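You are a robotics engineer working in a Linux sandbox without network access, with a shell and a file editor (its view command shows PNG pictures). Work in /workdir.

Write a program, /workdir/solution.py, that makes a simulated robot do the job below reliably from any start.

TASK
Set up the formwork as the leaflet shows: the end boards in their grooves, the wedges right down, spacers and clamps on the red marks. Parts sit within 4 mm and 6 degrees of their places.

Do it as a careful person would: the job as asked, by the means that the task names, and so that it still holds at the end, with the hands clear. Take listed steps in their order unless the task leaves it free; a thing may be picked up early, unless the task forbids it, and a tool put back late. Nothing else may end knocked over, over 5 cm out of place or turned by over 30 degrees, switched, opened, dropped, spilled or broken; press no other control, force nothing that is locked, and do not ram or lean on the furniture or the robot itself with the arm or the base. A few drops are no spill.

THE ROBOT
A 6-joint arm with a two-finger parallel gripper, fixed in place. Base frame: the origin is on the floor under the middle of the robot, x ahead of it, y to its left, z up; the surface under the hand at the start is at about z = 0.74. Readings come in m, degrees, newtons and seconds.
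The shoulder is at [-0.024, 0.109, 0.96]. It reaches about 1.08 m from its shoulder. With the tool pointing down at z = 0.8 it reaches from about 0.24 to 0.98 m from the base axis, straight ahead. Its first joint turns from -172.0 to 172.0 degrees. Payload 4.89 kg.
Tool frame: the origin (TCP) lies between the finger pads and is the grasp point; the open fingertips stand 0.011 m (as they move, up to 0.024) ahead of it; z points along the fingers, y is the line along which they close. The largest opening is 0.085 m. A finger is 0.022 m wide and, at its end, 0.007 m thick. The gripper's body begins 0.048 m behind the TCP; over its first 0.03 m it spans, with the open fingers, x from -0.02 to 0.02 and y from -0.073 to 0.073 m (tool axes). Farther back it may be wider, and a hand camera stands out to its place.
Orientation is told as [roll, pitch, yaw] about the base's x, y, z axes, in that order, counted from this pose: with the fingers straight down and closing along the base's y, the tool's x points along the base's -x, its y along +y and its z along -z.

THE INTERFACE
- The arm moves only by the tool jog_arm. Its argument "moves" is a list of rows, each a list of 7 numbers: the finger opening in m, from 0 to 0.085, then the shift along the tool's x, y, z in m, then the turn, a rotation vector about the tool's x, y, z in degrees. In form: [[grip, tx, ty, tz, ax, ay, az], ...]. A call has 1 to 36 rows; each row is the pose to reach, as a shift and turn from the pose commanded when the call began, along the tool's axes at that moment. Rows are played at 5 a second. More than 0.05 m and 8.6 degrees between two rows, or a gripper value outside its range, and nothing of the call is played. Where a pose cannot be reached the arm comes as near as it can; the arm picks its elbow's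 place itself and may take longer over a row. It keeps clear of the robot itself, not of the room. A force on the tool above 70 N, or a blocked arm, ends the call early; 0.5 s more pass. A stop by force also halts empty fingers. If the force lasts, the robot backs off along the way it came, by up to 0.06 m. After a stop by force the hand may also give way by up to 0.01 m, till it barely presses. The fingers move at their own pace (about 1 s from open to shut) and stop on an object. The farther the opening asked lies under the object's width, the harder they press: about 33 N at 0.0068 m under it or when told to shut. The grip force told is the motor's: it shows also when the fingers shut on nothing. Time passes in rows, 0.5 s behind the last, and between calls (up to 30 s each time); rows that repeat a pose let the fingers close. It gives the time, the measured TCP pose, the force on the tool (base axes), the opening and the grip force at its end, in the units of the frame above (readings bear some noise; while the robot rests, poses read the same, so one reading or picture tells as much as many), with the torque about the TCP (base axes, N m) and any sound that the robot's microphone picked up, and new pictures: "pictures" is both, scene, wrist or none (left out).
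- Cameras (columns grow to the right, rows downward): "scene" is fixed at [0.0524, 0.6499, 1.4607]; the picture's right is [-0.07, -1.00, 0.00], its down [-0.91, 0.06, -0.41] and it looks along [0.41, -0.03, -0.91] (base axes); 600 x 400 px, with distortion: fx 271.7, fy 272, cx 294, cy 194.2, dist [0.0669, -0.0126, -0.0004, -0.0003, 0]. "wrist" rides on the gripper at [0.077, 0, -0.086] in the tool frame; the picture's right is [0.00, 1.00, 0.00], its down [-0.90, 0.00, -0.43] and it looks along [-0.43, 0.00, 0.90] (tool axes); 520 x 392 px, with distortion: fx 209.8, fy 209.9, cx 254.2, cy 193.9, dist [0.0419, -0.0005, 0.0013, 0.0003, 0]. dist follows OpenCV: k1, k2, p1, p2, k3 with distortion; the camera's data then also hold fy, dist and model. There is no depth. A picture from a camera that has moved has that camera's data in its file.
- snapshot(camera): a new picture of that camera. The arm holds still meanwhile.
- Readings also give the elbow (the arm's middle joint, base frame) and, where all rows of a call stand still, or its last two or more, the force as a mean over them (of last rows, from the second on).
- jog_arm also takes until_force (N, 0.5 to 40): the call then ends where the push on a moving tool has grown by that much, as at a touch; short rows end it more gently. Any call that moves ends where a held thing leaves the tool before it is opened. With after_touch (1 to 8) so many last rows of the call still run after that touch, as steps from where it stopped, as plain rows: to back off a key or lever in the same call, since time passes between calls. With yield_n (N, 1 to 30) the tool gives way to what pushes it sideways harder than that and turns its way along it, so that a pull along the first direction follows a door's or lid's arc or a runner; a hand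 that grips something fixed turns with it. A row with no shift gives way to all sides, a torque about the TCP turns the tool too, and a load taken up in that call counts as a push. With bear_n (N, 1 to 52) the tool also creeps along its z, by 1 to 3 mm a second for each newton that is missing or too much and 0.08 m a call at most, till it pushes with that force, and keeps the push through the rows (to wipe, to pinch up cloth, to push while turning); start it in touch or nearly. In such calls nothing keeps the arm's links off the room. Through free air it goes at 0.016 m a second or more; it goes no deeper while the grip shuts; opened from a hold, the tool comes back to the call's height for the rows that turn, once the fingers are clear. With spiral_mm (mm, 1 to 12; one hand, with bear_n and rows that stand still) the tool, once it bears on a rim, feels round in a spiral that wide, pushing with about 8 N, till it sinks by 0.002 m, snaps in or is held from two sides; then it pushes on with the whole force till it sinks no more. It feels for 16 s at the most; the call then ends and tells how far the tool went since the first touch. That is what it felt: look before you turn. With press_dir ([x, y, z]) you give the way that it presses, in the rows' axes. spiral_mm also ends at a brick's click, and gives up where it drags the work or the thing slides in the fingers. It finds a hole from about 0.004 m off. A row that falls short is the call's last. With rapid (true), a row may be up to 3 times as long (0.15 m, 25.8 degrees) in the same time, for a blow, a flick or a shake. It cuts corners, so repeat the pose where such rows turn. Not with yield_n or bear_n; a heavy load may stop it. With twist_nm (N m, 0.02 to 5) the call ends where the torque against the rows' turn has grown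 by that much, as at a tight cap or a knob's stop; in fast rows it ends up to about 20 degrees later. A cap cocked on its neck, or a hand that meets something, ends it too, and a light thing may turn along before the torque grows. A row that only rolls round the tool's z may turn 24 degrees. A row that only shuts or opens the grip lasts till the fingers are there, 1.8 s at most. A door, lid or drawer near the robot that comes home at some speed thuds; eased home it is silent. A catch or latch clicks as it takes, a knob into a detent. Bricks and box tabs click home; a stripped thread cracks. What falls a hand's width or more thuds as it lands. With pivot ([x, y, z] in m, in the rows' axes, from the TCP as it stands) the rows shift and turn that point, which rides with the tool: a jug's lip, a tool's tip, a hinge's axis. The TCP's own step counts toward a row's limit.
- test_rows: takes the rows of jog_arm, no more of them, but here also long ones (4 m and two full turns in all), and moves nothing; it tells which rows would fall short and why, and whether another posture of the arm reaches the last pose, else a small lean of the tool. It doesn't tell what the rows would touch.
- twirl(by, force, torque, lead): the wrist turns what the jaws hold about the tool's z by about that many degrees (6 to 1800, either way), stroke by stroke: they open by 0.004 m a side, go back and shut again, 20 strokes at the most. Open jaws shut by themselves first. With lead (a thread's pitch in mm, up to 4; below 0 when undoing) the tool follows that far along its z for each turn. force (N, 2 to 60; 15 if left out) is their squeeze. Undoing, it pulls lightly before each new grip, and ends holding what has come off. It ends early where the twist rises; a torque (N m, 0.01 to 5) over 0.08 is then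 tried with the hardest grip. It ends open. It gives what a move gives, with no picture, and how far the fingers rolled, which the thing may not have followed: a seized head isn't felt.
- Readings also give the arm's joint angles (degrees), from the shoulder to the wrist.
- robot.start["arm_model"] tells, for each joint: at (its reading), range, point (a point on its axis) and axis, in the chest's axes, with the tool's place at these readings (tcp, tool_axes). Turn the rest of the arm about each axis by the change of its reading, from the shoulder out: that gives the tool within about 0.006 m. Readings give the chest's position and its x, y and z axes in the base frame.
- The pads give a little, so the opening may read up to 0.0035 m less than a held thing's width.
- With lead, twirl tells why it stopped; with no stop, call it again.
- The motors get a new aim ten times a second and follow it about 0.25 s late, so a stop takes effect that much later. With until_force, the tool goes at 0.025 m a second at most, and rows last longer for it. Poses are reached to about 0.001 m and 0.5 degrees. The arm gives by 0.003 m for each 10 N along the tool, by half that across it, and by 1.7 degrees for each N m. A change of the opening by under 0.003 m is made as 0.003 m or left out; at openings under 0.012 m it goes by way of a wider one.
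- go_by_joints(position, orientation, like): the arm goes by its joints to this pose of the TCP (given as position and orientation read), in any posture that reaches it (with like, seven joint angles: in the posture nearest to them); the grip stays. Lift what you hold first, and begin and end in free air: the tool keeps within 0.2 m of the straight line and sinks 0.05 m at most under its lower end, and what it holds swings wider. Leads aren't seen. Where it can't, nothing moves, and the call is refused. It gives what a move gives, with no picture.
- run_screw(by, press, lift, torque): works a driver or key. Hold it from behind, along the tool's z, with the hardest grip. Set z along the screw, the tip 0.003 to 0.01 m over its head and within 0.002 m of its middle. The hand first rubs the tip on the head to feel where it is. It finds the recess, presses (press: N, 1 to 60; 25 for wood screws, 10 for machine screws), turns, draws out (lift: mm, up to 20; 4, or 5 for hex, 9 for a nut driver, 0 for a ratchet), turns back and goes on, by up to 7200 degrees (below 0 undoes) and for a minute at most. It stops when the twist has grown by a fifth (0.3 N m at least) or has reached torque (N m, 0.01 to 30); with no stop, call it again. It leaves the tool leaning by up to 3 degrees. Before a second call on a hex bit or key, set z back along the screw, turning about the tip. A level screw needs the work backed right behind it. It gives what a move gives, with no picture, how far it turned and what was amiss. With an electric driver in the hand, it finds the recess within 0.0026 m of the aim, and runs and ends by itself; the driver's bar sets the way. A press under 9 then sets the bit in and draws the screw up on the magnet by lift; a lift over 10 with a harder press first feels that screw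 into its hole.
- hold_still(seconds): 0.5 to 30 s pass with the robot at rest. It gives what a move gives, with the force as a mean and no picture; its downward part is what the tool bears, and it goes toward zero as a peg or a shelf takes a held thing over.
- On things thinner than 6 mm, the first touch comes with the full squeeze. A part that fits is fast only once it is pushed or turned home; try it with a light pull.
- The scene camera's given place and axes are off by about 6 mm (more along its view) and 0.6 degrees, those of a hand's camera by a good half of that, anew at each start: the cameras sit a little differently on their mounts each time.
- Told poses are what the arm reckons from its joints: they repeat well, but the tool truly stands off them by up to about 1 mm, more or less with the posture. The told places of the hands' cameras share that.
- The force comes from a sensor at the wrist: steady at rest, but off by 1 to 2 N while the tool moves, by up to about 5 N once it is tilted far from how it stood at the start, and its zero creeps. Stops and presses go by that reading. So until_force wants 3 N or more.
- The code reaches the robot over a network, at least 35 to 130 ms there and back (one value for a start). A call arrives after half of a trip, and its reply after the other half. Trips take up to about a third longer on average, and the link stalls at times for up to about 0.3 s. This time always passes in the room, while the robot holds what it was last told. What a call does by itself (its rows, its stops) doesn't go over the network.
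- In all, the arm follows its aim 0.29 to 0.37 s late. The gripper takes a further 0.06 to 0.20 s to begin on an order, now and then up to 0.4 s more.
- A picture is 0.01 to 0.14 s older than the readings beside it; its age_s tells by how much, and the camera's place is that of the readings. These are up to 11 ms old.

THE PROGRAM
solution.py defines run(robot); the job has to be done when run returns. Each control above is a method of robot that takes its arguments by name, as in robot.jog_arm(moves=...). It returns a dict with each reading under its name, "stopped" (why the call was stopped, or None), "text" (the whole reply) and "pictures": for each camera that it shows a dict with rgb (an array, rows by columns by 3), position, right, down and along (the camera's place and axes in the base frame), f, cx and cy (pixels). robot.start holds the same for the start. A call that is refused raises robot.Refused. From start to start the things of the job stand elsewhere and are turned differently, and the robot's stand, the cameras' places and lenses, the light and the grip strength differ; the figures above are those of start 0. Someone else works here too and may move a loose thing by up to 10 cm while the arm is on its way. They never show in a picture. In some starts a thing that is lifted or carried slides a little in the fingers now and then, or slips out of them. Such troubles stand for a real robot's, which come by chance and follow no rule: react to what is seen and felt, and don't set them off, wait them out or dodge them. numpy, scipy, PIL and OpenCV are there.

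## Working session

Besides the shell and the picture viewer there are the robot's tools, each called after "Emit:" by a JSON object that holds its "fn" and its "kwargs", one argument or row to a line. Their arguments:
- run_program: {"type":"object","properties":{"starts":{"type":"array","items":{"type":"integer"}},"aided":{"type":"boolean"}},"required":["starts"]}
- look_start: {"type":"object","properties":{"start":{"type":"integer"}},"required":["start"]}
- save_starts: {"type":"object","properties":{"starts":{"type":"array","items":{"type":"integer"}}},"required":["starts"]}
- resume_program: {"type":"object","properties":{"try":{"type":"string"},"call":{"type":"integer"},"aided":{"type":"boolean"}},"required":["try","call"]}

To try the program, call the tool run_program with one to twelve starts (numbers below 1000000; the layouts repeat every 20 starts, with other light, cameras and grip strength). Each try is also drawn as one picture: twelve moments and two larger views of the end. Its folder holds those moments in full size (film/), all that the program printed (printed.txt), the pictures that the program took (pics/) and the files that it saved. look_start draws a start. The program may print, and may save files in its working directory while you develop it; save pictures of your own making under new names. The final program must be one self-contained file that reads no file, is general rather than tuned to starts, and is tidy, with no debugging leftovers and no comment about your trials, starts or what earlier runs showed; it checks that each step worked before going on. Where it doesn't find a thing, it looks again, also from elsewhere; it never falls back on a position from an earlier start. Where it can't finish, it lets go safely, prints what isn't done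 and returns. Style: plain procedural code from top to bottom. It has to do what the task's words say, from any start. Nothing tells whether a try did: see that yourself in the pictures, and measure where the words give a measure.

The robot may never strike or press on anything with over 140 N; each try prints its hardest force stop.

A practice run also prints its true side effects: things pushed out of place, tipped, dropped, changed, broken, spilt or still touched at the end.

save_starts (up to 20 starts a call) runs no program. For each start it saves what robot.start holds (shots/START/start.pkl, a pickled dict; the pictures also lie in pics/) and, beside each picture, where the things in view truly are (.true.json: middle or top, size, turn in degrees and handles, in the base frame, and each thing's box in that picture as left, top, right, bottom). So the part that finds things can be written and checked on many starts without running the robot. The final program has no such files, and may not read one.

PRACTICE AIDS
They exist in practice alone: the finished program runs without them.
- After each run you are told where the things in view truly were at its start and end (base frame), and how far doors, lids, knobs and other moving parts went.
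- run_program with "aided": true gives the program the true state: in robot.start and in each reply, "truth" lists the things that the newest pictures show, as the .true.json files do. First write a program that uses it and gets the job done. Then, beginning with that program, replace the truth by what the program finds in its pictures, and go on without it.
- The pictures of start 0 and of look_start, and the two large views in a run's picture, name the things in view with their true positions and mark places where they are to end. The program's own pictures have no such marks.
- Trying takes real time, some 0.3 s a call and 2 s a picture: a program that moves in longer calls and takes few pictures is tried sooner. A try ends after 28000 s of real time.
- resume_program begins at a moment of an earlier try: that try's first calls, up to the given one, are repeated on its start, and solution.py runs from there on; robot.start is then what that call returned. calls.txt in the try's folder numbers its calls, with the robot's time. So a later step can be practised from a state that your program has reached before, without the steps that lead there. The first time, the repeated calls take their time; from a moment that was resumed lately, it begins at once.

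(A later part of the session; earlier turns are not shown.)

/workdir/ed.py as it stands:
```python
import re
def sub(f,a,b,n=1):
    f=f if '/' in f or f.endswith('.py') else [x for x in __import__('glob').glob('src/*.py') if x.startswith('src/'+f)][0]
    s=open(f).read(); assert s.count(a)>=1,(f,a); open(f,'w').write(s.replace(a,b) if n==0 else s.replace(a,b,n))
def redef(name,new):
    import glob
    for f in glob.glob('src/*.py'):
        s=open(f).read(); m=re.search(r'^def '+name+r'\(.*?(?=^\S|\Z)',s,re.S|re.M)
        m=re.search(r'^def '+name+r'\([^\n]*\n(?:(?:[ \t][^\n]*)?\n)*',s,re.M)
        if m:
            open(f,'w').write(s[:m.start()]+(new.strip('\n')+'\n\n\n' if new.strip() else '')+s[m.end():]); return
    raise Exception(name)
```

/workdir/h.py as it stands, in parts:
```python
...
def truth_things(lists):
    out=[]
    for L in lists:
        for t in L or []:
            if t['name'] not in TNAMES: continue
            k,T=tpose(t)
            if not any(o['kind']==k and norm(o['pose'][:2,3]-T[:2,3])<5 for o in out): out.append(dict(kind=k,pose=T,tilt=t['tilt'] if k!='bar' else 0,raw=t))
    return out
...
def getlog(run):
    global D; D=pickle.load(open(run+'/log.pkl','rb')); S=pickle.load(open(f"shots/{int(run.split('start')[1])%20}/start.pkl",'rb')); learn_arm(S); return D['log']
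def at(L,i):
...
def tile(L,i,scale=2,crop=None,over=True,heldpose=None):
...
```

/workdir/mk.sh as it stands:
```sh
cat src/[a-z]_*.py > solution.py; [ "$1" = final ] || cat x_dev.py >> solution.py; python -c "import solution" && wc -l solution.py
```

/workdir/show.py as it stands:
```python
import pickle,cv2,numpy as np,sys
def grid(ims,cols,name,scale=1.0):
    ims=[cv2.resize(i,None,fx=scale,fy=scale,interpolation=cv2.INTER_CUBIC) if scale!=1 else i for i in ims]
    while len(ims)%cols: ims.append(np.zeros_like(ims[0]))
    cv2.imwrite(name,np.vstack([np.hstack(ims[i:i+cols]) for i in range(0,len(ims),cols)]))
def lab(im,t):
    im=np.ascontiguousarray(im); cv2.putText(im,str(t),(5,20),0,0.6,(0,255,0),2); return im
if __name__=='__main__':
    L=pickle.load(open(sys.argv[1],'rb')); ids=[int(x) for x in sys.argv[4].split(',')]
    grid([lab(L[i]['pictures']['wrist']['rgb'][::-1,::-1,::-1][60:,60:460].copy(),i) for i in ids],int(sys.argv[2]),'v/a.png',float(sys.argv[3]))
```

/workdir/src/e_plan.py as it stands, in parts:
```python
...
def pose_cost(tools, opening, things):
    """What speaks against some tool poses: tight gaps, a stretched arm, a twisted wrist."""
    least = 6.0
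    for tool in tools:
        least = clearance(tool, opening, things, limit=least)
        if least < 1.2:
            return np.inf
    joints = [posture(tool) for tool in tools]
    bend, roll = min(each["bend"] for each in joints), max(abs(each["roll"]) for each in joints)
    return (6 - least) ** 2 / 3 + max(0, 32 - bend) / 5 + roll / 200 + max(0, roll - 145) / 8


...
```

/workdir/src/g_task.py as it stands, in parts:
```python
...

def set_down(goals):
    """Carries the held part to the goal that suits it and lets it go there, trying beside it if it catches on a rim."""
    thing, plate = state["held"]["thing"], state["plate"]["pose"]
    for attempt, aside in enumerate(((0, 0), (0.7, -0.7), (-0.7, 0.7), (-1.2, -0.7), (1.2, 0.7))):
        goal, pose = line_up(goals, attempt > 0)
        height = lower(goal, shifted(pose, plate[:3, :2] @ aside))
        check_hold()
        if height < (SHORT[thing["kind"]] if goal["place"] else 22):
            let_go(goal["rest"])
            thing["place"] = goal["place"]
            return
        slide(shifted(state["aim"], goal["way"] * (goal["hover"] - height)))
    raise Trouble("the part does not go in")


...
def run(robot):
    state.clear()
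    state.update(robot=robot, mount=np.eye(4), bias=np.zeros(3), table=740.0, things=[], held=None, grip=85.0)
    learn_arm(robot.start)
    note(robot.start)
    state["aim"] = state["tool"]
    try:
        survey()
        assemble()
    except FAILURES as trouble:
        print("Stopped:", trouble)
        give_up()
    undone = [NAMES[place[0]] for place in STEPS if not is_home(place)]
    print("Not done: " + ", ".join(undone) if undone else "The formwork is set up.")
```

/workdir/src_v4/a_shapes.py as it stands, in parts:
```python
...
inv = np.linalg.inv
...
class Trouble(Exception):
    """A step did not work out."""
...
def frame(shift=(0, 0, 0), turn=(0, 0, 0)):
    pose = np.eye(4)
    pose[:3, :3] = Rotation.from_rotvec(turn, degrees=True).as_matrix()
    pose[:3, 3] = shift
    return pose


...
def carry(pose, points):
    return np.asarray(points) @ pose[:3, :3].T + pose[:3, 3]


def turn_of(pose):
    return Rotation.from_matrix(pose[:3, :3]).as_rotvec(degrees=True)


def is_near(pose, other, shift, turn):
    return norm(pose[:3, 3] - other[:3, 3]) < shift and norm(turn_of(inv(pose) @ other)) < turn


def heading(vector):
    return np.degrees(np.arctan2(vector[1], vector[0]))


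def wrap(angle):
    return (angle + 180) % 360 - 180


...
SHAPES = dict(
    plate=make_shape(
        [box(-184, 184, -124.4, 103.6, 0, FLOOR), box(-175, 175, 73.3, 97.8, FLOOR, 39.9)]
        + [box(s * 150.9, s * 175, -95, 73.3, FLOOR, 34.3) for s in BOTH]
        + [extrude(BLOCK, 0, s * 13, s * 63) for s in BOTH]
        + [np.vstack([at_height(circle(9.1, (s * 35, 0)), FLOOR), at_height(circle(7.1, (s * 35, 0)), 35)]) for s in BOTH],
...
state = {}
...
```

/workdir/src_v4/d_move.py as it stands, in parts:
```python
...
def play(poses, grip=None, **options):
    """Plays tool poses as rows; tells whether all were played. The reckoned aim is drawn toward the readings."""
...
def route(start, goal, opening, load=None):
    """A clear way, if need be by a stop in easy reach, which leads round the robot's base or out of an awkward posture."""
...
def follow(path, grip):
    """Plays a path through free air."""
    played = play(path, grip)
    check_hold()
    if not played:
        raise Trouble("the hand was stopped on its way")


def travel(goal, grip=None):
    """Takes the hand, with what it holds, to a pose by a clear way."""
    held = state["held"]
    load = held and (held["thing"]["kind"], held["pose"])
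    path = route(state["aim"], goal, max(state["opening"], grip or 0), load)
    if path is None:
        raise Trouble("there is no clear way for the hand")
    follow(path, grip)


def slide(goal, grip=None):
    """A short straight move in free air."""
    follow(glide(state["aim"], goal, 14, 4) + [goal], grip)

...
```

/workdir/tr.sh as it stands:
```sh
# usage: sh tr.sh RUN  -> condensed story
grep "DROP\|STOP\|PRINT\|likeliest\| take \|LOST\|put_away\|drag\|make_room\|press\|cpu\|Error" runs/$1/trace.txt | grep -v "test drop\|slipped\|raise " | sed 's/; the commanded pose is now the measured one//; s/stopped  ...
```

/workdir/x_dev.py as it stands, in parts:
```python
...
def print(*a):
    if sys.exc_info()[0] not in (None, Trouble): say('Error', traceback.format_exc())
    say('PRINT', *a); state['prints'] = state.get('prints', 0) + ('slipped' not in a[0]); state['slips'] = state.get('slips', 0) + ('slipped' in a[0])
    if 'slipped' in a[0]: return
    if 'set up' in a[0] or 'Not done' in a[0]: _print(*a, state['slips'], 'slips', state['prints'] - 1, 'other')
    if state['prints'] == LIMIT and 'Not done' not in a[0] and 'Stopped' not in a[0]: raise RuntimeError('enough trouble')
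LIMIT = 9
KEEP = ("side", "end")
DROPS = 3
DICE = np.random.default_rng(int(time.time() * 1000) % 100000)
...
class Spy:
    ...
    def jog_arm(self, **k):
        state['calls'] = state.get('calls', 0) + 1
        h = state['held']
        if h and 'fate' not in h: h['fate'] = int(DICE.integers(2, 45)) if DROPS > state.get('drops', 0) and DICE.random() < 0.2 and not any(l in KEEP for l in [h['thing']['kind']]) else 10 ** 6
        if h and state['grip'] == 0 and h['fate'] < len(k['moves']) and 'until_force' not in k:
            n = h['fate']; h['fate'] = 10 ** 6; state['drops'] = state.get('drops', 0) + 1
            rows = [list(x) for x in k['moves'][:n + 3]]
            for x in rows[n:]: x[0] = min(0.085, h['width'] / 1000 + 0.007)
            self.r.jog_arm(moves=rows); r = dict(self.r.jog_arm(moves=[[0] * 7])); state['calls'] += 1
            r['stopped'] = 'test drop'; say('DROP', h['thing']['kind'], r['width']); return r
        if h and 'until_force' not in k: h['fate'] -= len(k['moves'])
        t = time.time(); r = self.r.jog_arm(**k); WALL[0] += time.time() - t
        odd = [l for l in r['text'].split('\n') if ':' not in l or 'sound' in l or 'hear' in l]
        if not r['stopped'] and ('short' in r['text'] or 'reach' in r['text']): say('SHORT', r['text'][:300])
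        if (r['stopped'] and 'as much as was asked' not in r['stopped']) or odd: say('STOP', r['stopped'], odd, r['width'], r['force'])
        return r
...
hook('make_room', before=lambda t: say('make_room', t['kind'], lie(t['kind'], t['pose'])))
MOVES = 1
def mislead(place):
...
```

View /workdir/v/a.png

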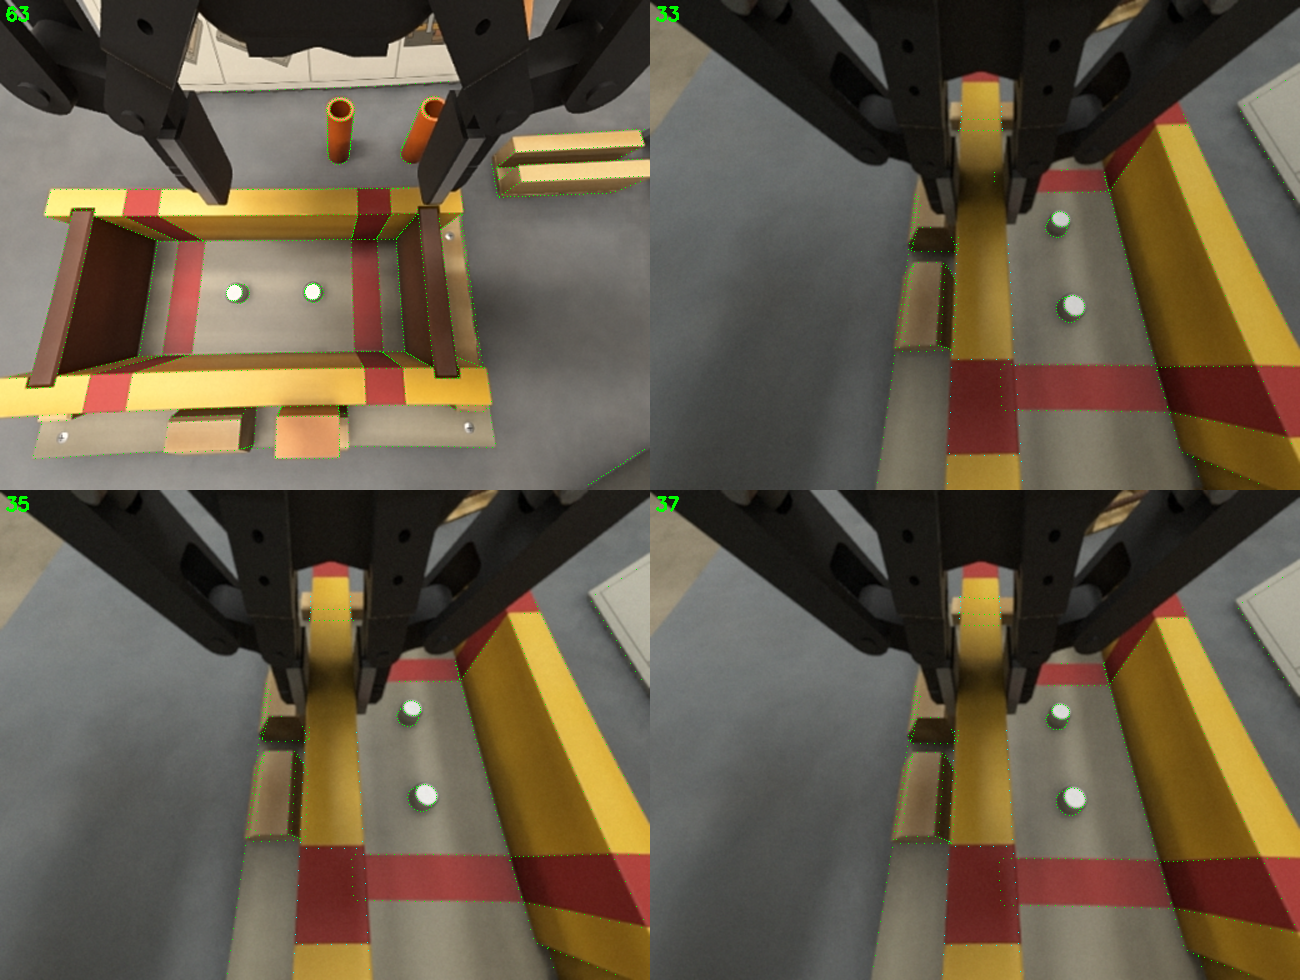

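```bash
cd /workdir && cat > t42.py <<'E'
exec(open('h.py').read())
L=getlog('runs/025_start96')
for i in list(range(26,38))+[50,51,52,53,54]:
    e=L[i]; at(L,i); P=state['plate']['pose']
    T=truth_things([e['truth']])
    s=''
    for t in T:
        if t['kind'] in('side',):
            l=inv(P)@frame(np.array(t['raw']['centre'])*1000,(0,0,t['raw']['yaw']))
            s+=f" {t['kind']}{l[:3,3]}y{wrap(heading(l[:3,0]))%90:.1f} t{t['raw']['tilt']:.1f}"
    h=state['held']
    if h: s+=' | held '+str(carry(inv(P)@state['tool']@h['pose'],SHAPES[h['thing']['kind']]['middle']))+str(turn_of(inv(h['grasped'])@h['pose']))+str((inv(h['grasped'])@h['pose'])[:3,3])
    print(i,s)
cv2.imwrite('v/a.png',np.vstack([np.hstack([tile(L,i,1.25) for i in r]) for r in ((31,32),(33,52))]))
E
python t42.py; sed -n 37,46p runs/025_start96/trace.txt | cut -c1-150
```

```text
26  side[-256.99   -5.4    34.6 ]y1.9 t0.0 side[-314.86   44.75   34.61]y87.9 t0.0
27  side[  0.16  57.93 116.67]y89.9 t0.0 side[-314.86   44.75   34.61]y87.9 t0.0 | held [  0.01  59.21 117.64][0. 0. 0.][0. 0. 0.]
28  side[ 0.17 58.94 87.67]y89.9 t0.0 side[-314.86   44.75   34.61]y87.9 t0.0 | held [-0.03 59.56 88.15][0.04 0.01 0.12][-0.06 -0.02  0.01]
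29  side[ 0.18 61.94 55.67]y89.9 t0.0 side[-314.86   44.75   34.61]y87.9 t0.0
30  side[ 0.18 61.94 55.67]y89.9 t0.0 side[-314.86   44.75   34.61]y87.9 t0.0
31  side[ 0.18 61.94 55.67]y89.9 t0.0 side[-314.86   44.75   34.61]y87.9 t0.0
32  side[ 0.18 61.94 55.67]y89.9 t0.0 side[ -0.15 -65.07 115.64]y89.9 t1.0 | held [ -0.49 -64.12 118.14][0. 0. 0.][0. 0. 0.]
33  side[ 0.18 61.94 55.67]y89.9 t0.0 side[  0.85 -66.07  86.64]y89.9 t0.0 | held [  0.06 -64.24  88.59][-0.04  0.51  0.07][-0.59  0.03 -0.25]
34  side[ 0.18 61.94 55.67]y89.9 t0.0 side[  0.85 -66.07  85.64]y89.9 t2.0 | held [ -0.01 -64.78  87.72][0.15 0.68 0.02][-0.9  -0.17 -0.42]
35  side[ 0.18 61.94 55.67]y89.9 t0.0 side[  1.85 -66.07  85.64]y89.9 t3.0 | held [  0.56 -65.31  87.27][ 0.02 -0.06 -0.01][-0.28 -0.07 -0.18]
36  side[ 0.18 61.94 55.67]y89.9 t0.0 side[  1.85 -65.07  85.64]y89.9 t2.0 | held [  0.2  -64.15  87.72][-0.03 -0.84 -0.01][ 0.12 -0.05  0.06]
37  side[ 0.18 61.94 55.67]y89.9 t0.0 side[  1.85 -65.07  85.64]y89.9 t2.0 | held [  0.33 -64.61  88.38][ 0.06 -1.13 -0.03][ 0.39 -0.16  0.12]
50  side[ 0.18 61.94 55.67]y89.9 t0.0 side[-378.59 -243.09   34.52]y29.9 t0.0
51  side[ 0.18 61.94 55.67]y89.9 t0.0 side[  0.84 -67.07 116.64]y89.9 t0.0 | held [  0.66 -65.93 117.25][0. 0. 0.][0. 0. 0.]
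52  side[ 0.18 61.94 55.67]y89.9 t0.0 side[ -0.15 -66.06  86.64]y89.9 t0.0 | held [  0.18 -65.17  87.18][0.12 0.08 0.01][ 0.06 -0.08 -0.06]
53  side[ 0.18 61.94 55.67]y89.9 t0.0 side[ -0.14 -65.06  55.64]y89.9 t0.0
54  side[ 0.18 61.94 55.67]y89.9 t0.0 side[ -0.14 -65.06  55.64]y89.9 t0.0
[429 c147 p50] === fill ('side', -1)
[429 c147 p50] take side [-379.3 -241.9   34.6] up[-0.0, -0.01, 1.0] cost 0.6 grasp [ 0.  -0.  72.3] slant 1 20.8 36.8
[444 c154 p51]   taken 20.7 20.4 [ 0.3 -0.4 -2.1]
[452 c158 p53]   lined [-0.1  0.1 -0. ] goal ('side', -1) slant 0
[456 c160 p53]   steer 2 [-0.1 -0.2  0. ][-0.   0.1  0.1]
[460 c161 p53]   lower 0.0 [-0.  -0.2  0. ][-0.   0.1  0.1] [-0.2  0.7 -2.2]
[471 c167 p55]   inspect side ('side', -1) [ 0.3 -1.7  0. ][0.  0.  0.2]
[471 c167 p55] === fill ('end', 1)
[471 c167 p55] take end [288.7  22.6  34.3] up[0.0, -0.0, 1.0] cost 0.3 grasp [-0.   0.  72.5] slant 0 14.8 30.8
[488 c174 p56]   taken 14.7 20.4 [ 0.6  0.2 -0.4]
```

View /workdir/v/a.png

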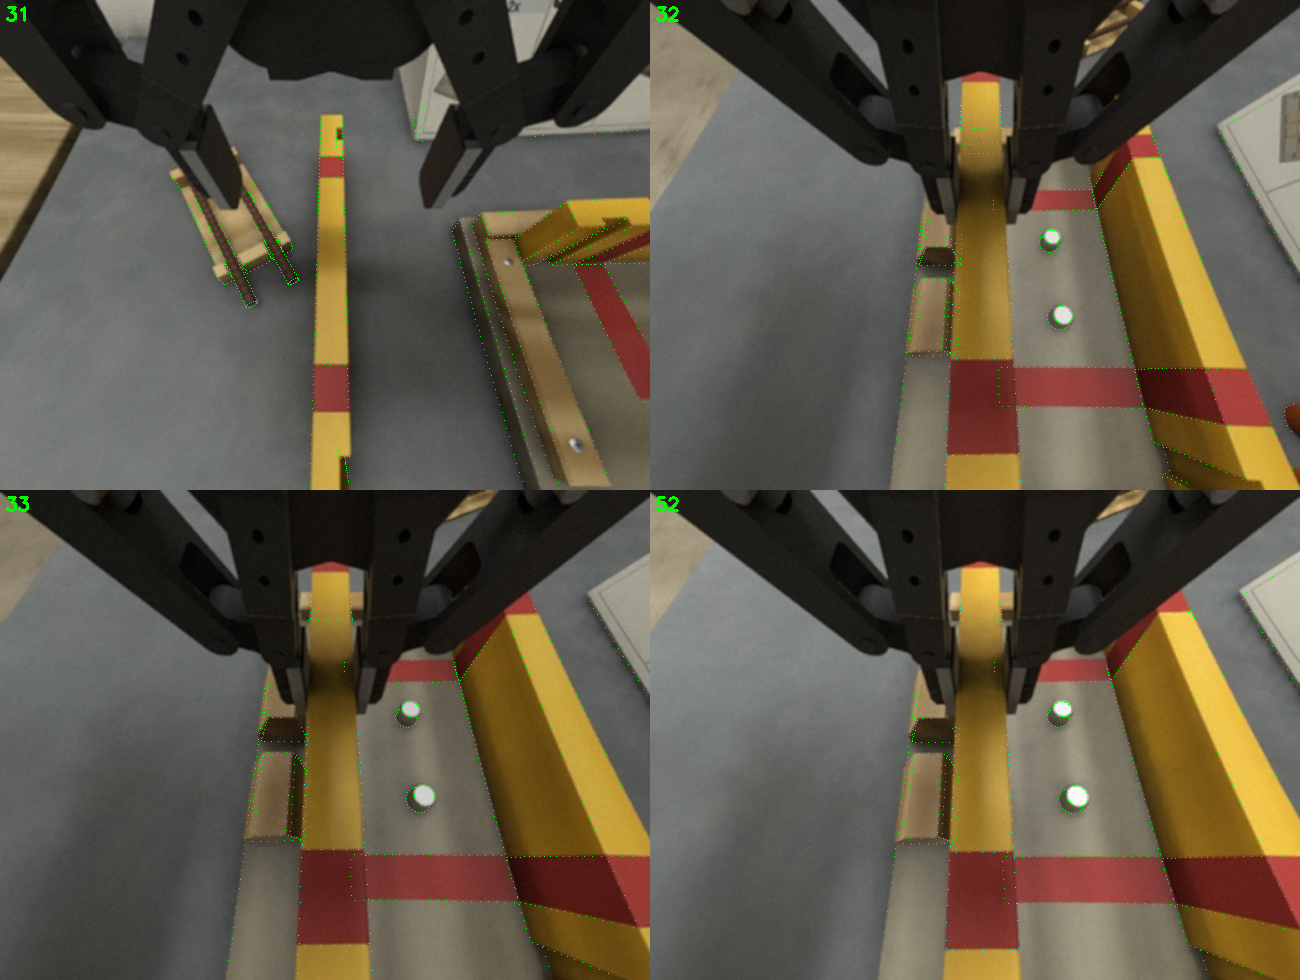

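```bash
cd /workdir && cat > /tmp/e.py <<'E'
from ed import *
redef('travel','''def travel(goal, grip=None):
    """Takes the hand, with what it holds, to a pose by a clear way. A pose with no way to it is barred for a while."""
    held = state["held"]
    load = held and (held["thing"]["kind"], held["pose"])
    path = route(state["aim"], goal, max(state["opening"], grip or 0), load)
    if path is None and grip is not None and grip < state["opening"]:
        play([state["aim"]], grip)
        path = route(state["aim"], goal, grip, load)
    if path is None:
        state["barred"] += [goal] * (held is None)
        raise Trouble("there is no clear way for the hand")
    follow(path, grip)
''')
sub('e','''        if least < 1.2:
            return np.inf
    joints''','''        if least < 1.2 or any(is_near(tool, barred, 15, 10) for barred in state["barred"]):
            return np.inf
    joints''')
sub('g','''    set_down(goals)
    thing = plan["thing"]''','''    set_down(goals)
    thing, state["barred"] = plan["thing"], []''')
sub('g','things=[], held=None, grip=85.0)','things=[], held=None, grip=85.0, barred=[])')
E
PYTHONPATH=. python /tmp/e.py; echo "state['barred']=[]" >> h.py; sed -i 's/^DROPS = 3/DROPS = 0/; s/^MOVES = 1/MOVES = 0/' x_dev.py && python mkres.py 025_start88
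```

```text
2047 solution.py
214 573.5 s jog_arm
215 573.5 s snapshot
call 215
```

Emit:
{"fn": "resume_program", "kwargs": {
  "try": "025_start88",
  "call": 215,
  "aided": true
}}

```text
start 88: the program ran to its end; ended at 1545 s after 412 calls; force stops 0; side effects: none; picture: runs/026_start88/film.png
truly, at the start (base frame, m): side board middle [0.39, 0.708, 0.775], turned -143.0 degrees; end board middle [0.699, 0.263, 0.775], turned 57.0 degrees; oak wedge middle [0.78, 0.421, 0.788], turned -44.0 degrees; bar spacer middle [0.43, 0.25, 0.753], turned 55.0 degrees; reinforcing bar middle [0.301, 0.926, 0.757], turned -57.0 degrees; duct pipe middle [0.659, 0.586, 0.775], turned 175.0 degrees; form clamp middle [0.847, 0.301, 0.761], turned -51.0 degrees; side board middle [0.351, 0.767, 0.775], turned 48.0 degrees; end board middle [0.738, 0.349, 0.775], turned 34.0 degrees; oak wedge middle [0.828, 0.374, 0.788], turned -44.0 degrees; bar spacer middle [0.588, 0.201, 0.753], turned -18.0 degrees; reinforcing bar middle [0.323, 0.891, 0.757], turned -57.0 degrees; duct pipe middle [0.718, 0.525, 0.775], turned -157.0 degrees; form clamp middle [0.645, 0.081, 0.761], turned -48.0 degrees
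truly, at the end (base frame, m): side board middle [0.458, 0.472, 0.796], turned 135.0 degrees; end board middle [0.59, 0.428, 0.796], turned 136.0 degrees; oak wedge middle [0.472, 0.432, 0.804], turned -45.0 degrees; bar spacer middle [0.442, 0.577, 0.774], turned 45.0 degrees; reinforcing bar middle [0.485, 0.498, 0.783], turned 45.0 degrees; duct pipe middle [0.477, 0.541, 0.796], turned -179.0 degrees; form clamp middle [0.562, 0.456, 0.824], turned -45.0 degrees; side board middle [0.546, 0.561, 0.796], turned -45.0 degrees; end board middle [0.413, 0.605, 0.796], turned 135.0 degrees; oak wedge middle [0.418, 0.486, 0.804], turned -45.0 degrees; bar spacer middle [0.563, 0.455, 0.774], turned 45.0 degrees; reinforcing bar middle [0.519, 0.534, 0.783], turned -135.0 degrees; duct pipe middle [0.527, 0.491, 0.796], turned -158.0 degrees; form clamp middle [0.443, 0.576, 0.824], turned -45.0 degrees; leaflet middle [0.763, 0.74, 0.873], turned -43.0 degrees; wedge stand middle [0.804, 0.398, 0.758], turned -44.0 degrees
The formwork is set up. 1 slips 0 other
```

```bash
cd /workdir && sh tr.sh 026_start88 | grep -v likeliest; sed -i 's/^DROPS = 0/DROPS = 3/; s/^MOVES = 0/MOVES = 1/; s/^KEEP = ("side", "end")/KEEP = ("side", "end", "wedge", "spacer")/; s/DICE.random() < 0.2 and/DICE.random() < 0.5 and/' x_dev.py && sh mk.sh
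```

```text
[574 p0] make_room wedge [269 301 18] up[-1.0, 0.0, -0]
[574 p0] drag wedge [269 301 18] up[-1.0, 0.0, -0] [-15. -26. 0.]
[622 p8] take wedge [276 272 17] up[-1.0, 0.0, -0] cost 20 slant 30 19 35.5
[643 p9] STOP row 30: the held thing left the tool ['heard: thud'] 0 [0.5, 1.8, -3]
[736 p21] make_room wedge [-44 -19 35] up[-0.46, 0.89, 0.05]
[736 p21] take wedge [38 -81 63] up[0.0, 0.06, 1] cost 1 slant 3 35 51
[787 p27] make_room wedge [-44 -19 35] up[-0.46, 0.89, 0.05]
[842 p33] make_room wedge [-44 -19 35] up[-0.46, 0.89, 0.05]
[903 p39] make_room wedge [-44 -19. 35] up[-0.46, 0.89, 0.05]
[967 p45] take wedge [-43 -19 35] up[-0.46, 0.89, 0.05] cost 12 slant 28 35 51
[1178 p71] take wedge [-290 -300 7] up[0.0, -1.0, 0.06] cost 13 slant 57 35 51
[1545 p116] PRINT The formwork is set up.
[1545 p116] cpu 122 wall jog/snap [768. 118.]
2047 solution.py
```

Emit:
{"fn": "run_program", "kwargs": {
  "starts": [97,98,99,40,41,42,44,45],
  "aided": true
}}

```text
start 97: the program ran to its end; ended at 859 s after 349 calls; force stops 0; side effects: none; picture: runs/027_start97/film.png
truly, at the start (base frame, m): side board middle [0.336, 0.759, 0.775], turned 41.0 degrees; end board middle [0.614, 0.341, 0.775], turned 39.0 degrees; oak wedge middle [0.664, 0.471, 0.782], turned 77.0 degrees; bar spacer middle [0.449, 0.226, 0.753], turned -150.0 degrees; reinforcing bar middle [0.217, 0.917, 0.757], turned -76.0 degrees; duct pipe middle [0.833, 0.367, 0.775], turned 0.0 degrees; form clamp middle [0.672, 0.222, 0.761], turned -50.0 degrees; side board middle [0.213, 0.725, 0.775], turned 41.0 degrees; end board middle [0.674, 0.373, 0.775], turned 41.0 degrees; oak wedge middle [0.683, 0.528, 0.782], turned -70.0 degrees; bar spacer middle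 [0.593, 0.297, 0.753], turned -42.0 degrees; reinforcing bar middle [0.227, 0.877, 0.757], turned -76.0 degrees; duct pipe middle [0.786, 0.331, 0.775], turned -158.0 degrees; form clamp middle [0.734, 0.122, 0.761], turned 0.0 degrees
truly, at the end (base frame, m): side board middle [0.476, 0.56, 0.796], turned -45.0 degrees; end board middle [0.343, 0.604, 0.796], turned 135.0 degrees; oak wedge middle [0.401, 0.432, 0.804], turned 135.0 degrees; bar spacer middle [0.493, 0.456, 0.774], turned -135.0 degrees; reinforcing bar middle [0.414, 0.498, 0.783], turned -135.0 degrees; duct pipe middle [0.406, 0.541, 0.796], turned 92.0 degrees; form clamp middle [0.491, 0.456, 0.824], turned -45.0 degrees; side board middle [0.387, 0.472, 0.796], turned 135.0 degrees; end board middle [0.52, 0.427, 0.796], turned 135.0 degrees; oak wedge middle [0.347, 0.486, 0.804], turned -45.0 degrees; bar spacer middle [0.37, 0.577, 0.774], turned 45.0 degrees; reinforcing bar middle [0.449, 0.534, 0.783], turned -135.0 degrees; duct pipe middle [0.456, 0.491, 0.796], turned -125.0 degrees; form clamp middle [0.372, 0.576, 0.824], turned 135.0 degrees; leaflet middle [0.679, 0.739, 0.873], turned -47.0 degrees; wedge stand middle [0.742, 0.417, 0.758], turned -45.0 degrees
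The formwork is set up. 2 slips 0 other

start 98: the program ran to its end; ended at 852 s after 352 calls; force stops 0; side effects: none; picture: runs/027_start98/film.png
truly, at the start (base frame, m): side board middle [0.699, 0.375, 0.775], turned -175.0 degrees; end board middle [0.614, -0.086, 0.775], turned 9.0 degrees; oak wedge middle [0.772, 0.113, 0.782], turned -24.0 degrees; bar spacer middle [0.435, 0.045, 0.753], turned 63.0 degrees; reinforcing bar middle [0.581, 0.563, 0.757], turned -76.0 degrees; duct pipe middle [0.451, -0.057, 0.775], turned 60.0 degrees; form clamp middle [0.62, -0.225, 0.761], turned -93.0 degrees; side board middle [0.625, 0.434, 0.775], turned -3.0 degrees; end board middle [0.693, -0.108, 0.775], turned -29.0 degrees; oak wedge middle [0.87, -0.15, 0.782], turned 123.0 degrees; bar spacer middle [0.557, -0.091, 0.753], turned -103.0 degrees; reinforcing bar middle [0.591, 0.523, 0.757], turned -76.0 degrees; duct pipe middle [0.619, -0.416, 0.775], turned 21.0 degrees; form clamp middle [0.501, -0.317, 0.761], turned 61.0 degrees
truly, at the end (base frame, m): side board middle [0.682, 0.16, 0.796], turned -90.0 degrees; end board middle [0.62, 0.034, 0.796], turned 90.0 degrees; oak wedge middle [0.539, 0.198, 0.804], turned -90.0 degrees; bar spacer middle [0.62, 0.077, 0.774], turned 0.0 degrees; reinforcing bar middle [0.595, 0.16, 0.783], turned 0.0 degrees; duct pipe middle [0.62, 0.195, 0.796], turned 82.0 degrees; form clamp middle [0.62, 0.245, 0.824], turned -90.0 degrees; side board middle [0.558, 0.159, 0.796], turned 90.0 degrees; end board middle [0.619, 0.284, 0.796], turned -90.0 degrees; oak wedge middle [0.539, 0.122, 0.804], turned 90.0 degrees; bar spacer middle [0.619, 0.246, 0.774], turned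 0.0 degrees; reinforcing bar middle [0.645, 0.16, 0.783], turned 0.0 degrees; duct pipe middle [0.62, 0.125, 0.796], turned 67.0 degrees; form clamp middle [0.62, 0.073, 0.824], turned 90.0 degrees; leaflet middle [0.936, 0.103, 0.873], turned -93.0 degrees; bar rack middle [0.586, 0.542, 0.75], turned -76.0 degrees
The formwork is set up. 1 slips 1 other

start 99: the program ran to its end; ended at 1682 s after 555 calls; force stops 0; side effects: none; picture: runs/027_start99/film.png
truly, at the start (base frame, m): side board middle [0.631, 0.316, 0.775], turned 180.0 degrees; end board middle [0.633, -0.14, 0.775], turned 7.0 degrees; oak wedge middle [0.754, -0.119, 0.788], turned -83.0 degrees; bar spacer middle [0.43, -0.112, 0.753], turned -37.0 degrees; reinforcing bar middle [0.638, 0.513, 0.757], turned -77.0 degrees; duct pipe middle [0.63, -0.394, 0.775], turned 152.0 degrees; form clamp middle [0.589, -0.302, 0.761], turned -71.0 degrees; side board middle [0.574, 0.393, 0.775], turned 3.0 degrees; end board middle [0.683, -0.192, 0.775], turned 14.0 degrees; oak wedge middle [0.74, -0.319, 0.782], turned 11.0 degrees; bar spacer middle [0.55, -0.156, 0.753], turned -103.0 degrees; reinforcing bar middle [0.647, 0.473, 0.757], turned -77.0 degrees; duct pipe middle [0.858, -0.157, 0.775], turned 25.0 degrees; form clamp middle [0.501, -0.4, 0.761], turned 111.0 degrees; leaflet middle [0.935, 0.149, 0.873], turned -100.0 degrees; wedge stand middle [0.758, -0.152, 0.758], turned -83.0 degrees
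truly, at the end (base frame, m): side board middle [0.683, 0.11, 0.796], turned -90.0 degrees; end board middle [0.62, 0.235, 0.796], turned 90.0 degrees; oak wedge middle [0.539, 0.072, 0.804], turned -90.0 degrees; bar spacer middle [0.62, 0.024, 0.774], turned 0.0 degrees; reinforcing bar middle [0.642, 0.193, 0.836], turned -161.0 degrees; duct pipe middle [0.63, -0.394, 0.775], turned 152.0 degrees; form clamp middle [0.589, -0.302, 0.761], turned -71.0 degrees; side board middle [0.557, 0.11, 0.796], turned 90.0 degrees; end board middle [0.62, -0.015, 0.796], turned 90.0 degrees; oak wedge middle [0.539, 0.148, 0.804], turned 90.0 degrees; bar spacer middle [0.62, 0.197, 0.774], turned 0.0 degrees; reinforcing bar middle [0.649, 0.406, 0.745], turned -99.0 degrees; duct pipe middle [0.858, -0.157, 0.775], turned 25.0 degrees; bar rack middle [0.642, 0.493, 0.75], turned -77.0 degrees; leaflet middle [0.935, 0.149, 0.873], turned -100.0 degrees
^^^^^^^^^^^^^^^^^^^^^^^^^^^^^^
RuntimeError: enough trouble

start 40: the program ran to its end; ended at 868 s after 363 calls; force stops 0; side effects: none; picture: runs/027_start40/film.png
truly, at the start (base frame, m): side board middle [0.273, 0.756, 0.775], turned 45.0 degrees; end board middle [0.61, 0.39, 0.775], turned 23.0 degrees; oak wedge middle [0.669, 0.561, 0.782], turned 147.0 degrees; bar spacer middle [0.455, 0.18, 0.753], turned 57.0 degrees; reinforcing bar middle [0.149, 0.889, 0.757], turned -52.0 degrees; duct pipe middle [0.554, 0.341, 0.775], turned 18.0 degrees; form clamp middle [0.687, 0.277, 0.761], turned -42.0 degrees; side board middle [0.344, 0.895, 0.775], turned 48.0 degrees; end board middle [0.645, 0.45, 0.775], turned 47.0 degrees; oak wedge middle [0.878, 0.571, 0.782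], turned -133.0 degrees; bar spacer middle [0.469, 0.353, 0.753], turned -40.0 degrees; reinforcing bar middle [0.174, 0.856, 0.757], turned -52.0 degrees; duct pipe middle [0.738, 0.143, 0.775], turned 109.0 degrees; form clamp middle [0.741, 0.269, 0.761], turned -48.0 degrees
truly, at the end (base frame, m): side board middle [0.476, 0.631, 0.796], turned -45.0 degrees; end board middle [0.342, 0.674, 0.796], turned -45.0 degrees; oak wedge middle [0.402, 0.502, 0.804], turned 135.0 degrees; bar spacer middle [0.492, 0.526, 0.774], turned 45.0 degrees; reinforcing bar middle [0.414, 0.569, 0.783], turned 45.0 degrees; duct pipe middle [0.456, 0.563, 0.796], turned 47.0 degrees; form clamp middle [0.371, 0.647, 0.824], turned -45.0 degrees; side board middle [0.387, 0.542, 0.796], turned 135.0 degrees; end board middle [0.52, 0.498, 0.796], turned 135.0 degrees; oak wedge middle [0.346, 0.558, 0.804], turned -45.0 degrees; bar spacer middle [0.37, 0.648, 0.774], turned 45.0 degrees; reinforcing bar middle [0.449, 0.604, 0.783], turned 45.0 degrees; duct pipe middle [0.407, 0.612, 0.796], turned 159.0 degrees; form clamp middle [0.491, 0.527, 0.824], turned -45.0 degrees; leaflet middle [0.663, 0.779, 0.873], turned -42.0 degrees; bar rack middle [0.161, 0.873, 0.75], turned -52.0 degrees
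The formwork is set up. 1 slips 1 other

start 41: the program ran to its end; ended at 1835 s after 700 calls; force stops 0; side effects: none; picture: runs/027_start41/film.png
truly, at the start (base frame, m): side board middle [0.599, 0.136, 0.775], turned 169.0 degrees; end board middle [0.551, -0.335, 0.775], turned 3.0 degrees; oak wedge middle [0.747, -0.252, 0.782], turned 30.0 degrees; bar spacer middle [0.367, -0.351, 0.753], turned -39.0 degrees; reinforcing bar middle [0.54, 0.362, 0.757], turned -75.0 degrees; duct pipe middle [0.811, -0.287, 0.775], turned 147.0 degrees; form clamp middle [0.63, -0.473, 0.761], turned -83.0 degrees; side board middle [0.641, 0.229, 0.775], turned 3.0 degrees; end board middle [0.68, -0.333, 0.775], turned -6.0 degrees; oak wedge middle [0.788, -0.431, 0.788], turned -95.0 degrees; bar spacer middle [0.491, -0.296, 0.753], turned -66.0 degrees; reinforcing bar middle [0.55, 0.322, 0.757], turned -75.0 degrees; duct pipe middle [0.422, -0.509, 0.775], turned -42.0 degrees; form clamp middle [0.663, -0.569, 0.761], turned -86.0 degrees
truly, at the end (base frame, m): side board middle [0.558, -0.09, 0.796], turned 90.0 degrees; end board middle [0.621, -0.214, 0.796], turned 90.0 degrees; oak wedge middle [0.54, -0.127, 0.804], turned 90.0 degrees; bar spacer middle [0.62, -0.177, 0.774], turned 0.0 degrees; reinforcing bar middle [0.595, -0.089, 0.783], turned -180.0 degrees; duct pipe middle [0.62, -0.125, 0.796], turned 152.0 degrees; form clamp middle [0.621, -0.175, 0.824], turned -90.0 degrees; side board middle [0.682, -0.089, 0.796], turned -90.0 degrees; end board middle [0.619, 0.036, 0.796], turned 90.0 degrees; oak wedge middle [0.539, -0.052, 0.804], turned -90.0 degrees; bar spacer middle [0.619, -0.003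, 0.774], turned 0.0 degrees; reinforcing bar middle [0.645, -0.089, 0.783], turned -180.0 degrees; duct pipe middle [0.62, -0.054, 0.796], turned 14.0 degrees; form clamp middle [0.619, -0.005, 0.824], turned -90.0 degrees; leaflet middle [0.944, 0.038, 0.873], turned -84.0 degrees; wedge stand middle [0.791, -0.397, 0.758], turned -95.0 degrees
The formwork is set up. 8 slips 2 other

start 42: the program ran to its end; ended at 1049 s after 426 calls; force stops 0; side effects: none; picture: runs/027_start42/film.png
truly, at the start (base frame, m): side board middle [0.245, 0.725, 0.775], turned -132.0 degrees; end board middle [0.678, 0.395, 0.775], turned 48.0 degrees; oak wedge middle [0.622, 0.62, 0.782], turned -165.0 degrees; bar spacer middle [0.486, 0.282, 0.753], turned 177.0 degrees; reinforcing bar middle [0.061, 0.831, 0.757], turned -20.0 degrees; duct pipe middle [0.816, 0.549, 0.775], turned 17.0 degrees; form clamp middle [0.608, 0.295, 0.761], turned -47.0 degrees; side board middle [0.245, 0.846, 0.775], turned 47.0 degrees; end board middle [0.697, 0.434, 0.775], turned 54.0 degrees; oak wedge middle [0.769, 0.456, 0.788], turned -50.0 degrees; bar spacer middle [0.566, 0.377, 0.753], turned -5.0 degrees; reinforcing bar middle [0.099, 0.818, 0.757], turned -20.0 degrees; duct pipe middle [0.77, 0.307, 0.775], turned 125.0 degrees; form clamp middle [0.717, 0.153, 0.761], turned -5.0 degrees; bar rack middle [0.08, 0.825, 0.75], turned -20.0 degrees
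truly, at the end (base frame, m): side board middle [0.475, 0.632, 0.796], turned -45.0 degrees; end board middle [0.342, 0.675, 0.796], turned 135.0 degrees; oak wedge middle [0.348, 0.556, 0.804], turned 135.0 degrees; bar spacer middle [0.49, 0.528, 0.774], turned -135.0 degrees; reinforcing bar middle [0.415, 0.569, 0.783], turned -135.0 degrees; duct pipe middle [0.406, 0.611, 0.796], turned 30.0 degrees; form clamp middle [0.492, 0.527, 0.824], turned -45.0 degrees; side board middle [0.387, 0.542, 0.796], turned 135.0 degrees; end board middle [0.519, 0.498, 0.796], turned 136.0 degrees; oak wedge middle [0.401, 0.503, 0.804], turned -45.0 degrees; bar spacer middle [0.373, 0.646, 0.774], turned 45.0 degrees; reinforcing bar middle [0.449, 0.605, 0.783], turned 45.0 degrees; duct pipe middle [0.456, 0.562, 0.796], turned 153.0 degrees; form clamp middle [0.371, 0.647, 0.824], turned -45.0 degrees; leaflet middle [0.609, 0.831, 0.873], turned -43.0 degrees; wedge stand middle [0.747, 0.482, 0.758], turned -50.0 degrees
The formwork is set up. 3 slips 1 other

start 44: the program ran to its end; ended at 1131 s after 442 calls; force stops 0; side effects: none; picture: runs/027_start44/film.png
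truly, at the start (base frame, m): side board middle [0.686, 0.375, 0.775], turned 176.0 degrees; end board middle [0.648, -0.134, 0.775], turned 7.0 degrees; oak wedge middle [0.861, -0.168, 0.782], turned -66.0 degrees; bar spacer middle [0.434, -0.141, 0.753], turned -139.0 degrees; reinforcing bar middle [0.555, 0.609, 0.757], turned -87.0 degrees; duct pipe middle [0.64, -0.353, 0.775], turned -173.0 degrees; form clamp middle [0.673, -0.249, 0.761], turned -91.0 degrees; side board middle [0.664, 0.46, 0.775], turned 5.0 degrees; end board middle [0.735, -0.123, 0.775], turned -9.0 degrees; oak wedge middle [0.799, -0.15, 0.788], turned -89.0 degrees; bar spacer middle [0.593, -0.077, 0.753], turned 103.0 degrees; reinforcing bar middle [0.557, 0.568, 0.757], turned -87.0 degrees; duct pipe middle [0.861, -0.229, 0.775], turned 173.0 degrees; form clamp middle [0.595, -0.298, 0.761], turned -88.0 degrees; wedge stand middle [0.798, -0.116, 0.758], turned -89.0 degrees
truly, at the end (base frame, m): side board middle [0.682, 0.16, 0.796], turned -90.0 degrees; end board middle [0.62, 0.034, 0.796], turned 90.0 degrees; oak wedge middle [0.539, 0.198, 0.804], turned -90.0 degrees; bar spacer middle [0.62, 0.243, 0.774], turned 180.0 degrees; reinforcing bar middle [0.595, 0.159, 0.783], turned 0.0 degrees; duct pipe middle [0.62, 0.125, 0.796], turned -128.0 degrees; form clamp middle [0.619, 0.075, 0.824], turned -90.0 degrees; side board middle [0.557, 0.16, 0.796], turned 90.0 degrees; end board middle [0.619, 0.284, 0.796], turned 90.0 degrees; oak wedge middle [0.539, 0.122, 0.804], turned -90.0 degrees; bar spacer middle [0.62, 0.076, 0.774], turned -180.0 degrees; reinforcing bar middle [0.645, 0.16, 0.783], turned 0.0 degrees; duct pipe middle [0.62, 0.195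, 0.796], turned -157.0 degrees; form clamp middle [0.62, 0.245, 0.824], turned -90.0 degrees; leaflet middle [0.96, 0.158, 0.873], turned -87.0 degrees; wedge stand middle [0.798, -0.116, 0.758], turned -89.0 degrees
The formwork is set up. 3 slips 1 other

start 45: the program ran to its end; ended at 1264 s after 471 calls; force stops 0; side effects: none; picture: runs/027_start45/film.png
truly, at the start (base frame, m): side board middle [0.253, 0.564, 0.775], turned -130.0 degrees; end board middle [0.681, 0.318, 0.775], turned 35.0 degrees; oak wedge middle [0.668, 0.462, 0.782], turned -147.0 degrees; bar spacer middle [0.472, 0.15, 0.753], turned 149.0 degrees; reinforcing bar middle [0.1, 0.746, 0.757], turned -23.0 degrees; duct pipe middle [0.903, 0.268, 0.775], turned -93.0 degrees; form clamp middle [0.733, 0.137, 0.761], turned 152.0 degrees; side board middle [0.288, 0.729, 0.775], turned 57.0 degrees; end board middle [0.732, 0.345, 0.775], turned 51.0 degrees; oak wedge middle [0.82, 0.339, 0.788], turned -43.0 degrees; bar spacer middle [0.67, 0.237, 0.753], turned -68.0 degrees; reinforcing bar middle [0.138, 0.73, 0.757], turned -23.0 degrees; duct pipe middle [0.826, 0.25, 0.775], turned -135.0 degrees; form clamp middle [0.805, 0.065, 0.761], turned -67.0 degrees
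truly, at the end (base frame, m): side board middle [0.422, 0.436, 0.796], turned 135.0 degrees; end board middle [0.378, 0.568, 0.796], turned 135.0 degrees; oak wedge middle [0.383, 0.45, 0.804], turned -45.0 degrees; bar spacer middle [0.525, 0.421, 0.774], turned -136.0 degrees; reinforcing bar middle [0.449, 0.463, 0.783], turned 45.0 degrees; duct pipe middle [0.442, 0.506, 0.796], turned -54.0 degrees; form clamp middle [0.406, 0.54, 0.824], turned 135.0 degrees; side board middle [0.511, 0.524, 0.796], turned -45.0 degrees; end board middle [0.555, 0.391, 0.796], turned 135.0 degrees; oak wedge middle [0.436, 0.397, 0.804], turned -45.0 degrees; bar spacer middle [0.406, 0.542, 0.774], turned 45.0 degrees; reinforcing bar middle [0.484, 0.498, 0.783], turned -135.0 degrees; duct pipe middle [0.491, 0.456, 0.796], turned -108.0 degrees; form clamp middle [0.527, 0.42, 0.824], turned -45.0 degrees; leaflet middle [0.744, 0.632, 0.873], turned -45.0 degrees; wedge stand middle [0.795, 0.362, 0.758], turned -43.0 degrees
The formwork is set up. 3 slips 2 other
```

```bash
cd /workdir; sh tr.sh 027_start99 | head -50; for s in 97 98 40 41 42 44 45; do echo == $s; sh tr.sh 027_start$s | grep -v "likeliest\|cpu\|set up\|moved\|LOST\|not where"; done
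```

```text
[466 p57] DROP bar 0.0
[498 p62] likeliest 5 0.87 bar [-287 27 4] up[-0.0, 0.0, 1]
[540 p67] likeliest 5 0.85 bar [-287 27 4] up[-0.0, 0.0, 1]
[560 p69] DROP (moved) bar [-287 27 4] up[-0.0, 0.0, 1] -> [-309 57 4] up[0.0, 0.0, 1]
[568 p70] review bar LOST [-309 57 4] [0 -0. -78]
[568 p70] PRINT bar: things are not where they were
[594 p75] likeliest 5 0.85 bar [-287 27 4] up[-0.0, 0.0, 1]
[634 p80] likeliest 5 0.85 bar [-287 27 4] up[-0.0, 0.0, 1]
[673 p83] DROP bar 0.0
[707 p88] likeliest 5 0.62 bar [-82 21 95] up[-0.0, 0.71, 0]
[748 p93] likeliest 5 0.67 bar [-280 27 16] up[-0.0, 0.0, 1]
[790 p98] likeliest 5 0.55 bar [-287 27 16. ] up[-0.0, 0.0, 1]
[809 p100] review bar LOST [-287 27 16. ] [0 0. -98]
[836 p105] likeliest 5 0.56 bar [-288 22. 16. ] up[-0.0, 0.0, 1]
[875 p110] likeliest 5 0.56 bar [-287 27 16. ] up[-0.0, 0.0, 1]
[906 p111] PRINT bar: the fingers did not close on the part
[935 p116] likeliest 5 0.55 bar [-287 31 16. ] up[-0.0, 0.0, 1]
[976 p121] likeliest 5 0.56 bar [-288 30 12] up[0.0, -0.02, 1]
[995 p123] take bar [-288 30 12] up[0.0, -0.02, 1] cost 8 slant 1 10 26.4
[1010 p124] PRINT bar: the fingers did not close on the part
[1039 p129] likeliest 5 0.54 bar [-289 26 16. ] up[-0.0, 0.0, 1]
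[1081 p134] likeliest 5 0.57 bar [-288 27 12] up[0.0, -0.07, 1]
[1100 p136] take bar [-288 27 12] up[0.0, -0.07, 1] cost 8 slant 0 10 26.4
[1116 p137] PRINT bar: the fingers did not close on the part
[1144 p142] likeliest 5 0.55 bar [-287. 30 16. ] up[-0.0, 0.0, 1]
[1184 p147] likeliest 5 0.56 bar [-288 30 11] up[0.0, -0.06, 1]
[1203 p149] take bar [-288 30 11] up[0.0, -0.06, 1] cost 8 slant 0 10 26.4
[1218 p150] PRINT bar: the fingers did not close on the part
[1247 p155] likeliest 5 0.55 bar [-288 32 16. ] up[-0.0, 0.0, 1]
[1287 p160] likeliest 5 0.56 bar [-290. 31 11] up[-0.0, -0.03, 1]
[1307 p162] take bar [-290. 31 11] up[-0.0, -0.03, 1] cost 8 slant 2 10 26.4
[1322 p163] PRINT bar: the fingers did not close on the part
[1350 p168] review bar LOST [-289 27 3] [0 0. -99]
[1350 p168] likeliest 5 0.86 bar [-295 28 4] up[-0.0, 0.0, 1]
[1391 p173] likeliest 5 0.85 bar [-295 28 4] up[-0.0, 0.0, 1]
[1391 p173] likeliest 5 0.55 bar [-294 30 16. ] up[-0.0, 0.0, 1]
[1443 p178] likeliest 5 0.57 bar [-296 29. 12] up[-0.0, -0.06, 1]
[1462 p180] take bar [-296 29. 12] up[-0.0, -0.06, 1] cost 8 slant 1 10 26.4
[1478 p181] PRINT bar: the fingers did not close on the part
[1506 p186] likeliest 5 0.55 bar [-295 30 16. ] up[-0.0, 0.0, 1]
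[1545 p191] likeliest 5 0.57 bar [-296 29. 11] up[0.0, -0.03, 1]
[1563 p193] take bar [-296 29. 11] up[0.0, -0.03, 1] cost 8 slant 6 10 26.4
[1579 p194] PRINT bar: the fingers did not close on the part
[1608 p199] likeliest 5 0.55 bar [-295 30 16. ] up[-0.0, 0.0, 1]
[1648 p204] likeliest 5 0.58 bar [-296 28 12] up[0.0, -0.05, 1]
[1667 p206] take bar [-296 28 12] up[0.0, -0.05, 1] cost 8 slant 1 10 26.4
[1682 p207] PRINT bar: the fingers did not close on the part
 if not move_part(parts, goals_for(place)) and not any(make_room(thing) for thing in parts):
RuntimeError: enough trouble
[1682 p207] cpu 461 wall jog/snap [1192. 243.]
== 97
[527 p64] DROP bar 0.0
[678 p82] DROP pipe 0.0
== 98
[708 p91] DROP clamp 0.0
== 40
[561 p72] DROP bar 0.0
== 41
[220 p29] STOP row 20: the held thing left the tool [] 0 [0.6, 0.3, 0]
[327 p42] STOP row 6: the held thing left the tool [] 0 [-0.1, 0.0, -0]
[586 p77] press wedge
[785 p100] DROP bar 0.0
[868 p112] take bar [-71 -48 71] up[-0.44, 0.8, -0.41] cost 46 slant 26 10 26.4
[923 p114] DROP bar 0.0
[1018 p127] DROP bar 0.0
[1224 p155] STOP row 5: the held thing left the tool [] 0 [-1.6, 0.4, -0]
[1326 p168] STOP row 11: the held thing left the tool [] 0 [-1.6, 0.3, -1]
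[1423 p180] take clamp [218 -7 10] up[0.0, 1.0, 0] cost 37 slant 30 11 27.9
[1478 p186] take clamp [400 -240 81. ] up[1.0, -0.0, 0] cost 11 slant 53 19 35.4
[1529 p191] take clamp [493 37 10] up[-0.0, 1.0, -0] cost 37 slant 30 11 27.9
[1546 p192] STOP row 6: the held thing left the tool [] 0 [-2.1, 0.1, -1]
[1632 p204] take clamp [493 38 10] up[-0.0, 1.0, -0] cost 37 slant 30 11 27.9
[1686 p210] take clamp [398 -210 81. ] up[1.0, 0.0, 0] cost 11 slant 60 19 35.4
[1708 p212] PRINT clamp: the part in the fingers was not made out
[1710 p212] put_away
== 42
[589 p75] DROP bar 0.0
[711 p92] take bar [-426 -115 20] up[-0.0, 0.27, -0.96] cost 8 slant 0 10 26.4
[729 p93] DROP bar 0.0
[882 p111] DROP pipe 0.0
== 44
[475 p57] DROP bar 0.0
[576 p69] take bar [-28 26 61] up[0.35, -0.9, -0.27] cost 11 slant 25 10 21.4
[641 p75] DROP bar 0.0
[749 p88] DROP bar 0.0
== 45
[536 p65] PRINT spacer: the fingers did not close on the part
[694 p83] DROP bar 0.0
[854 p101] DROP bar 0.0
[1005 p119] DROP pipe 0.0
```

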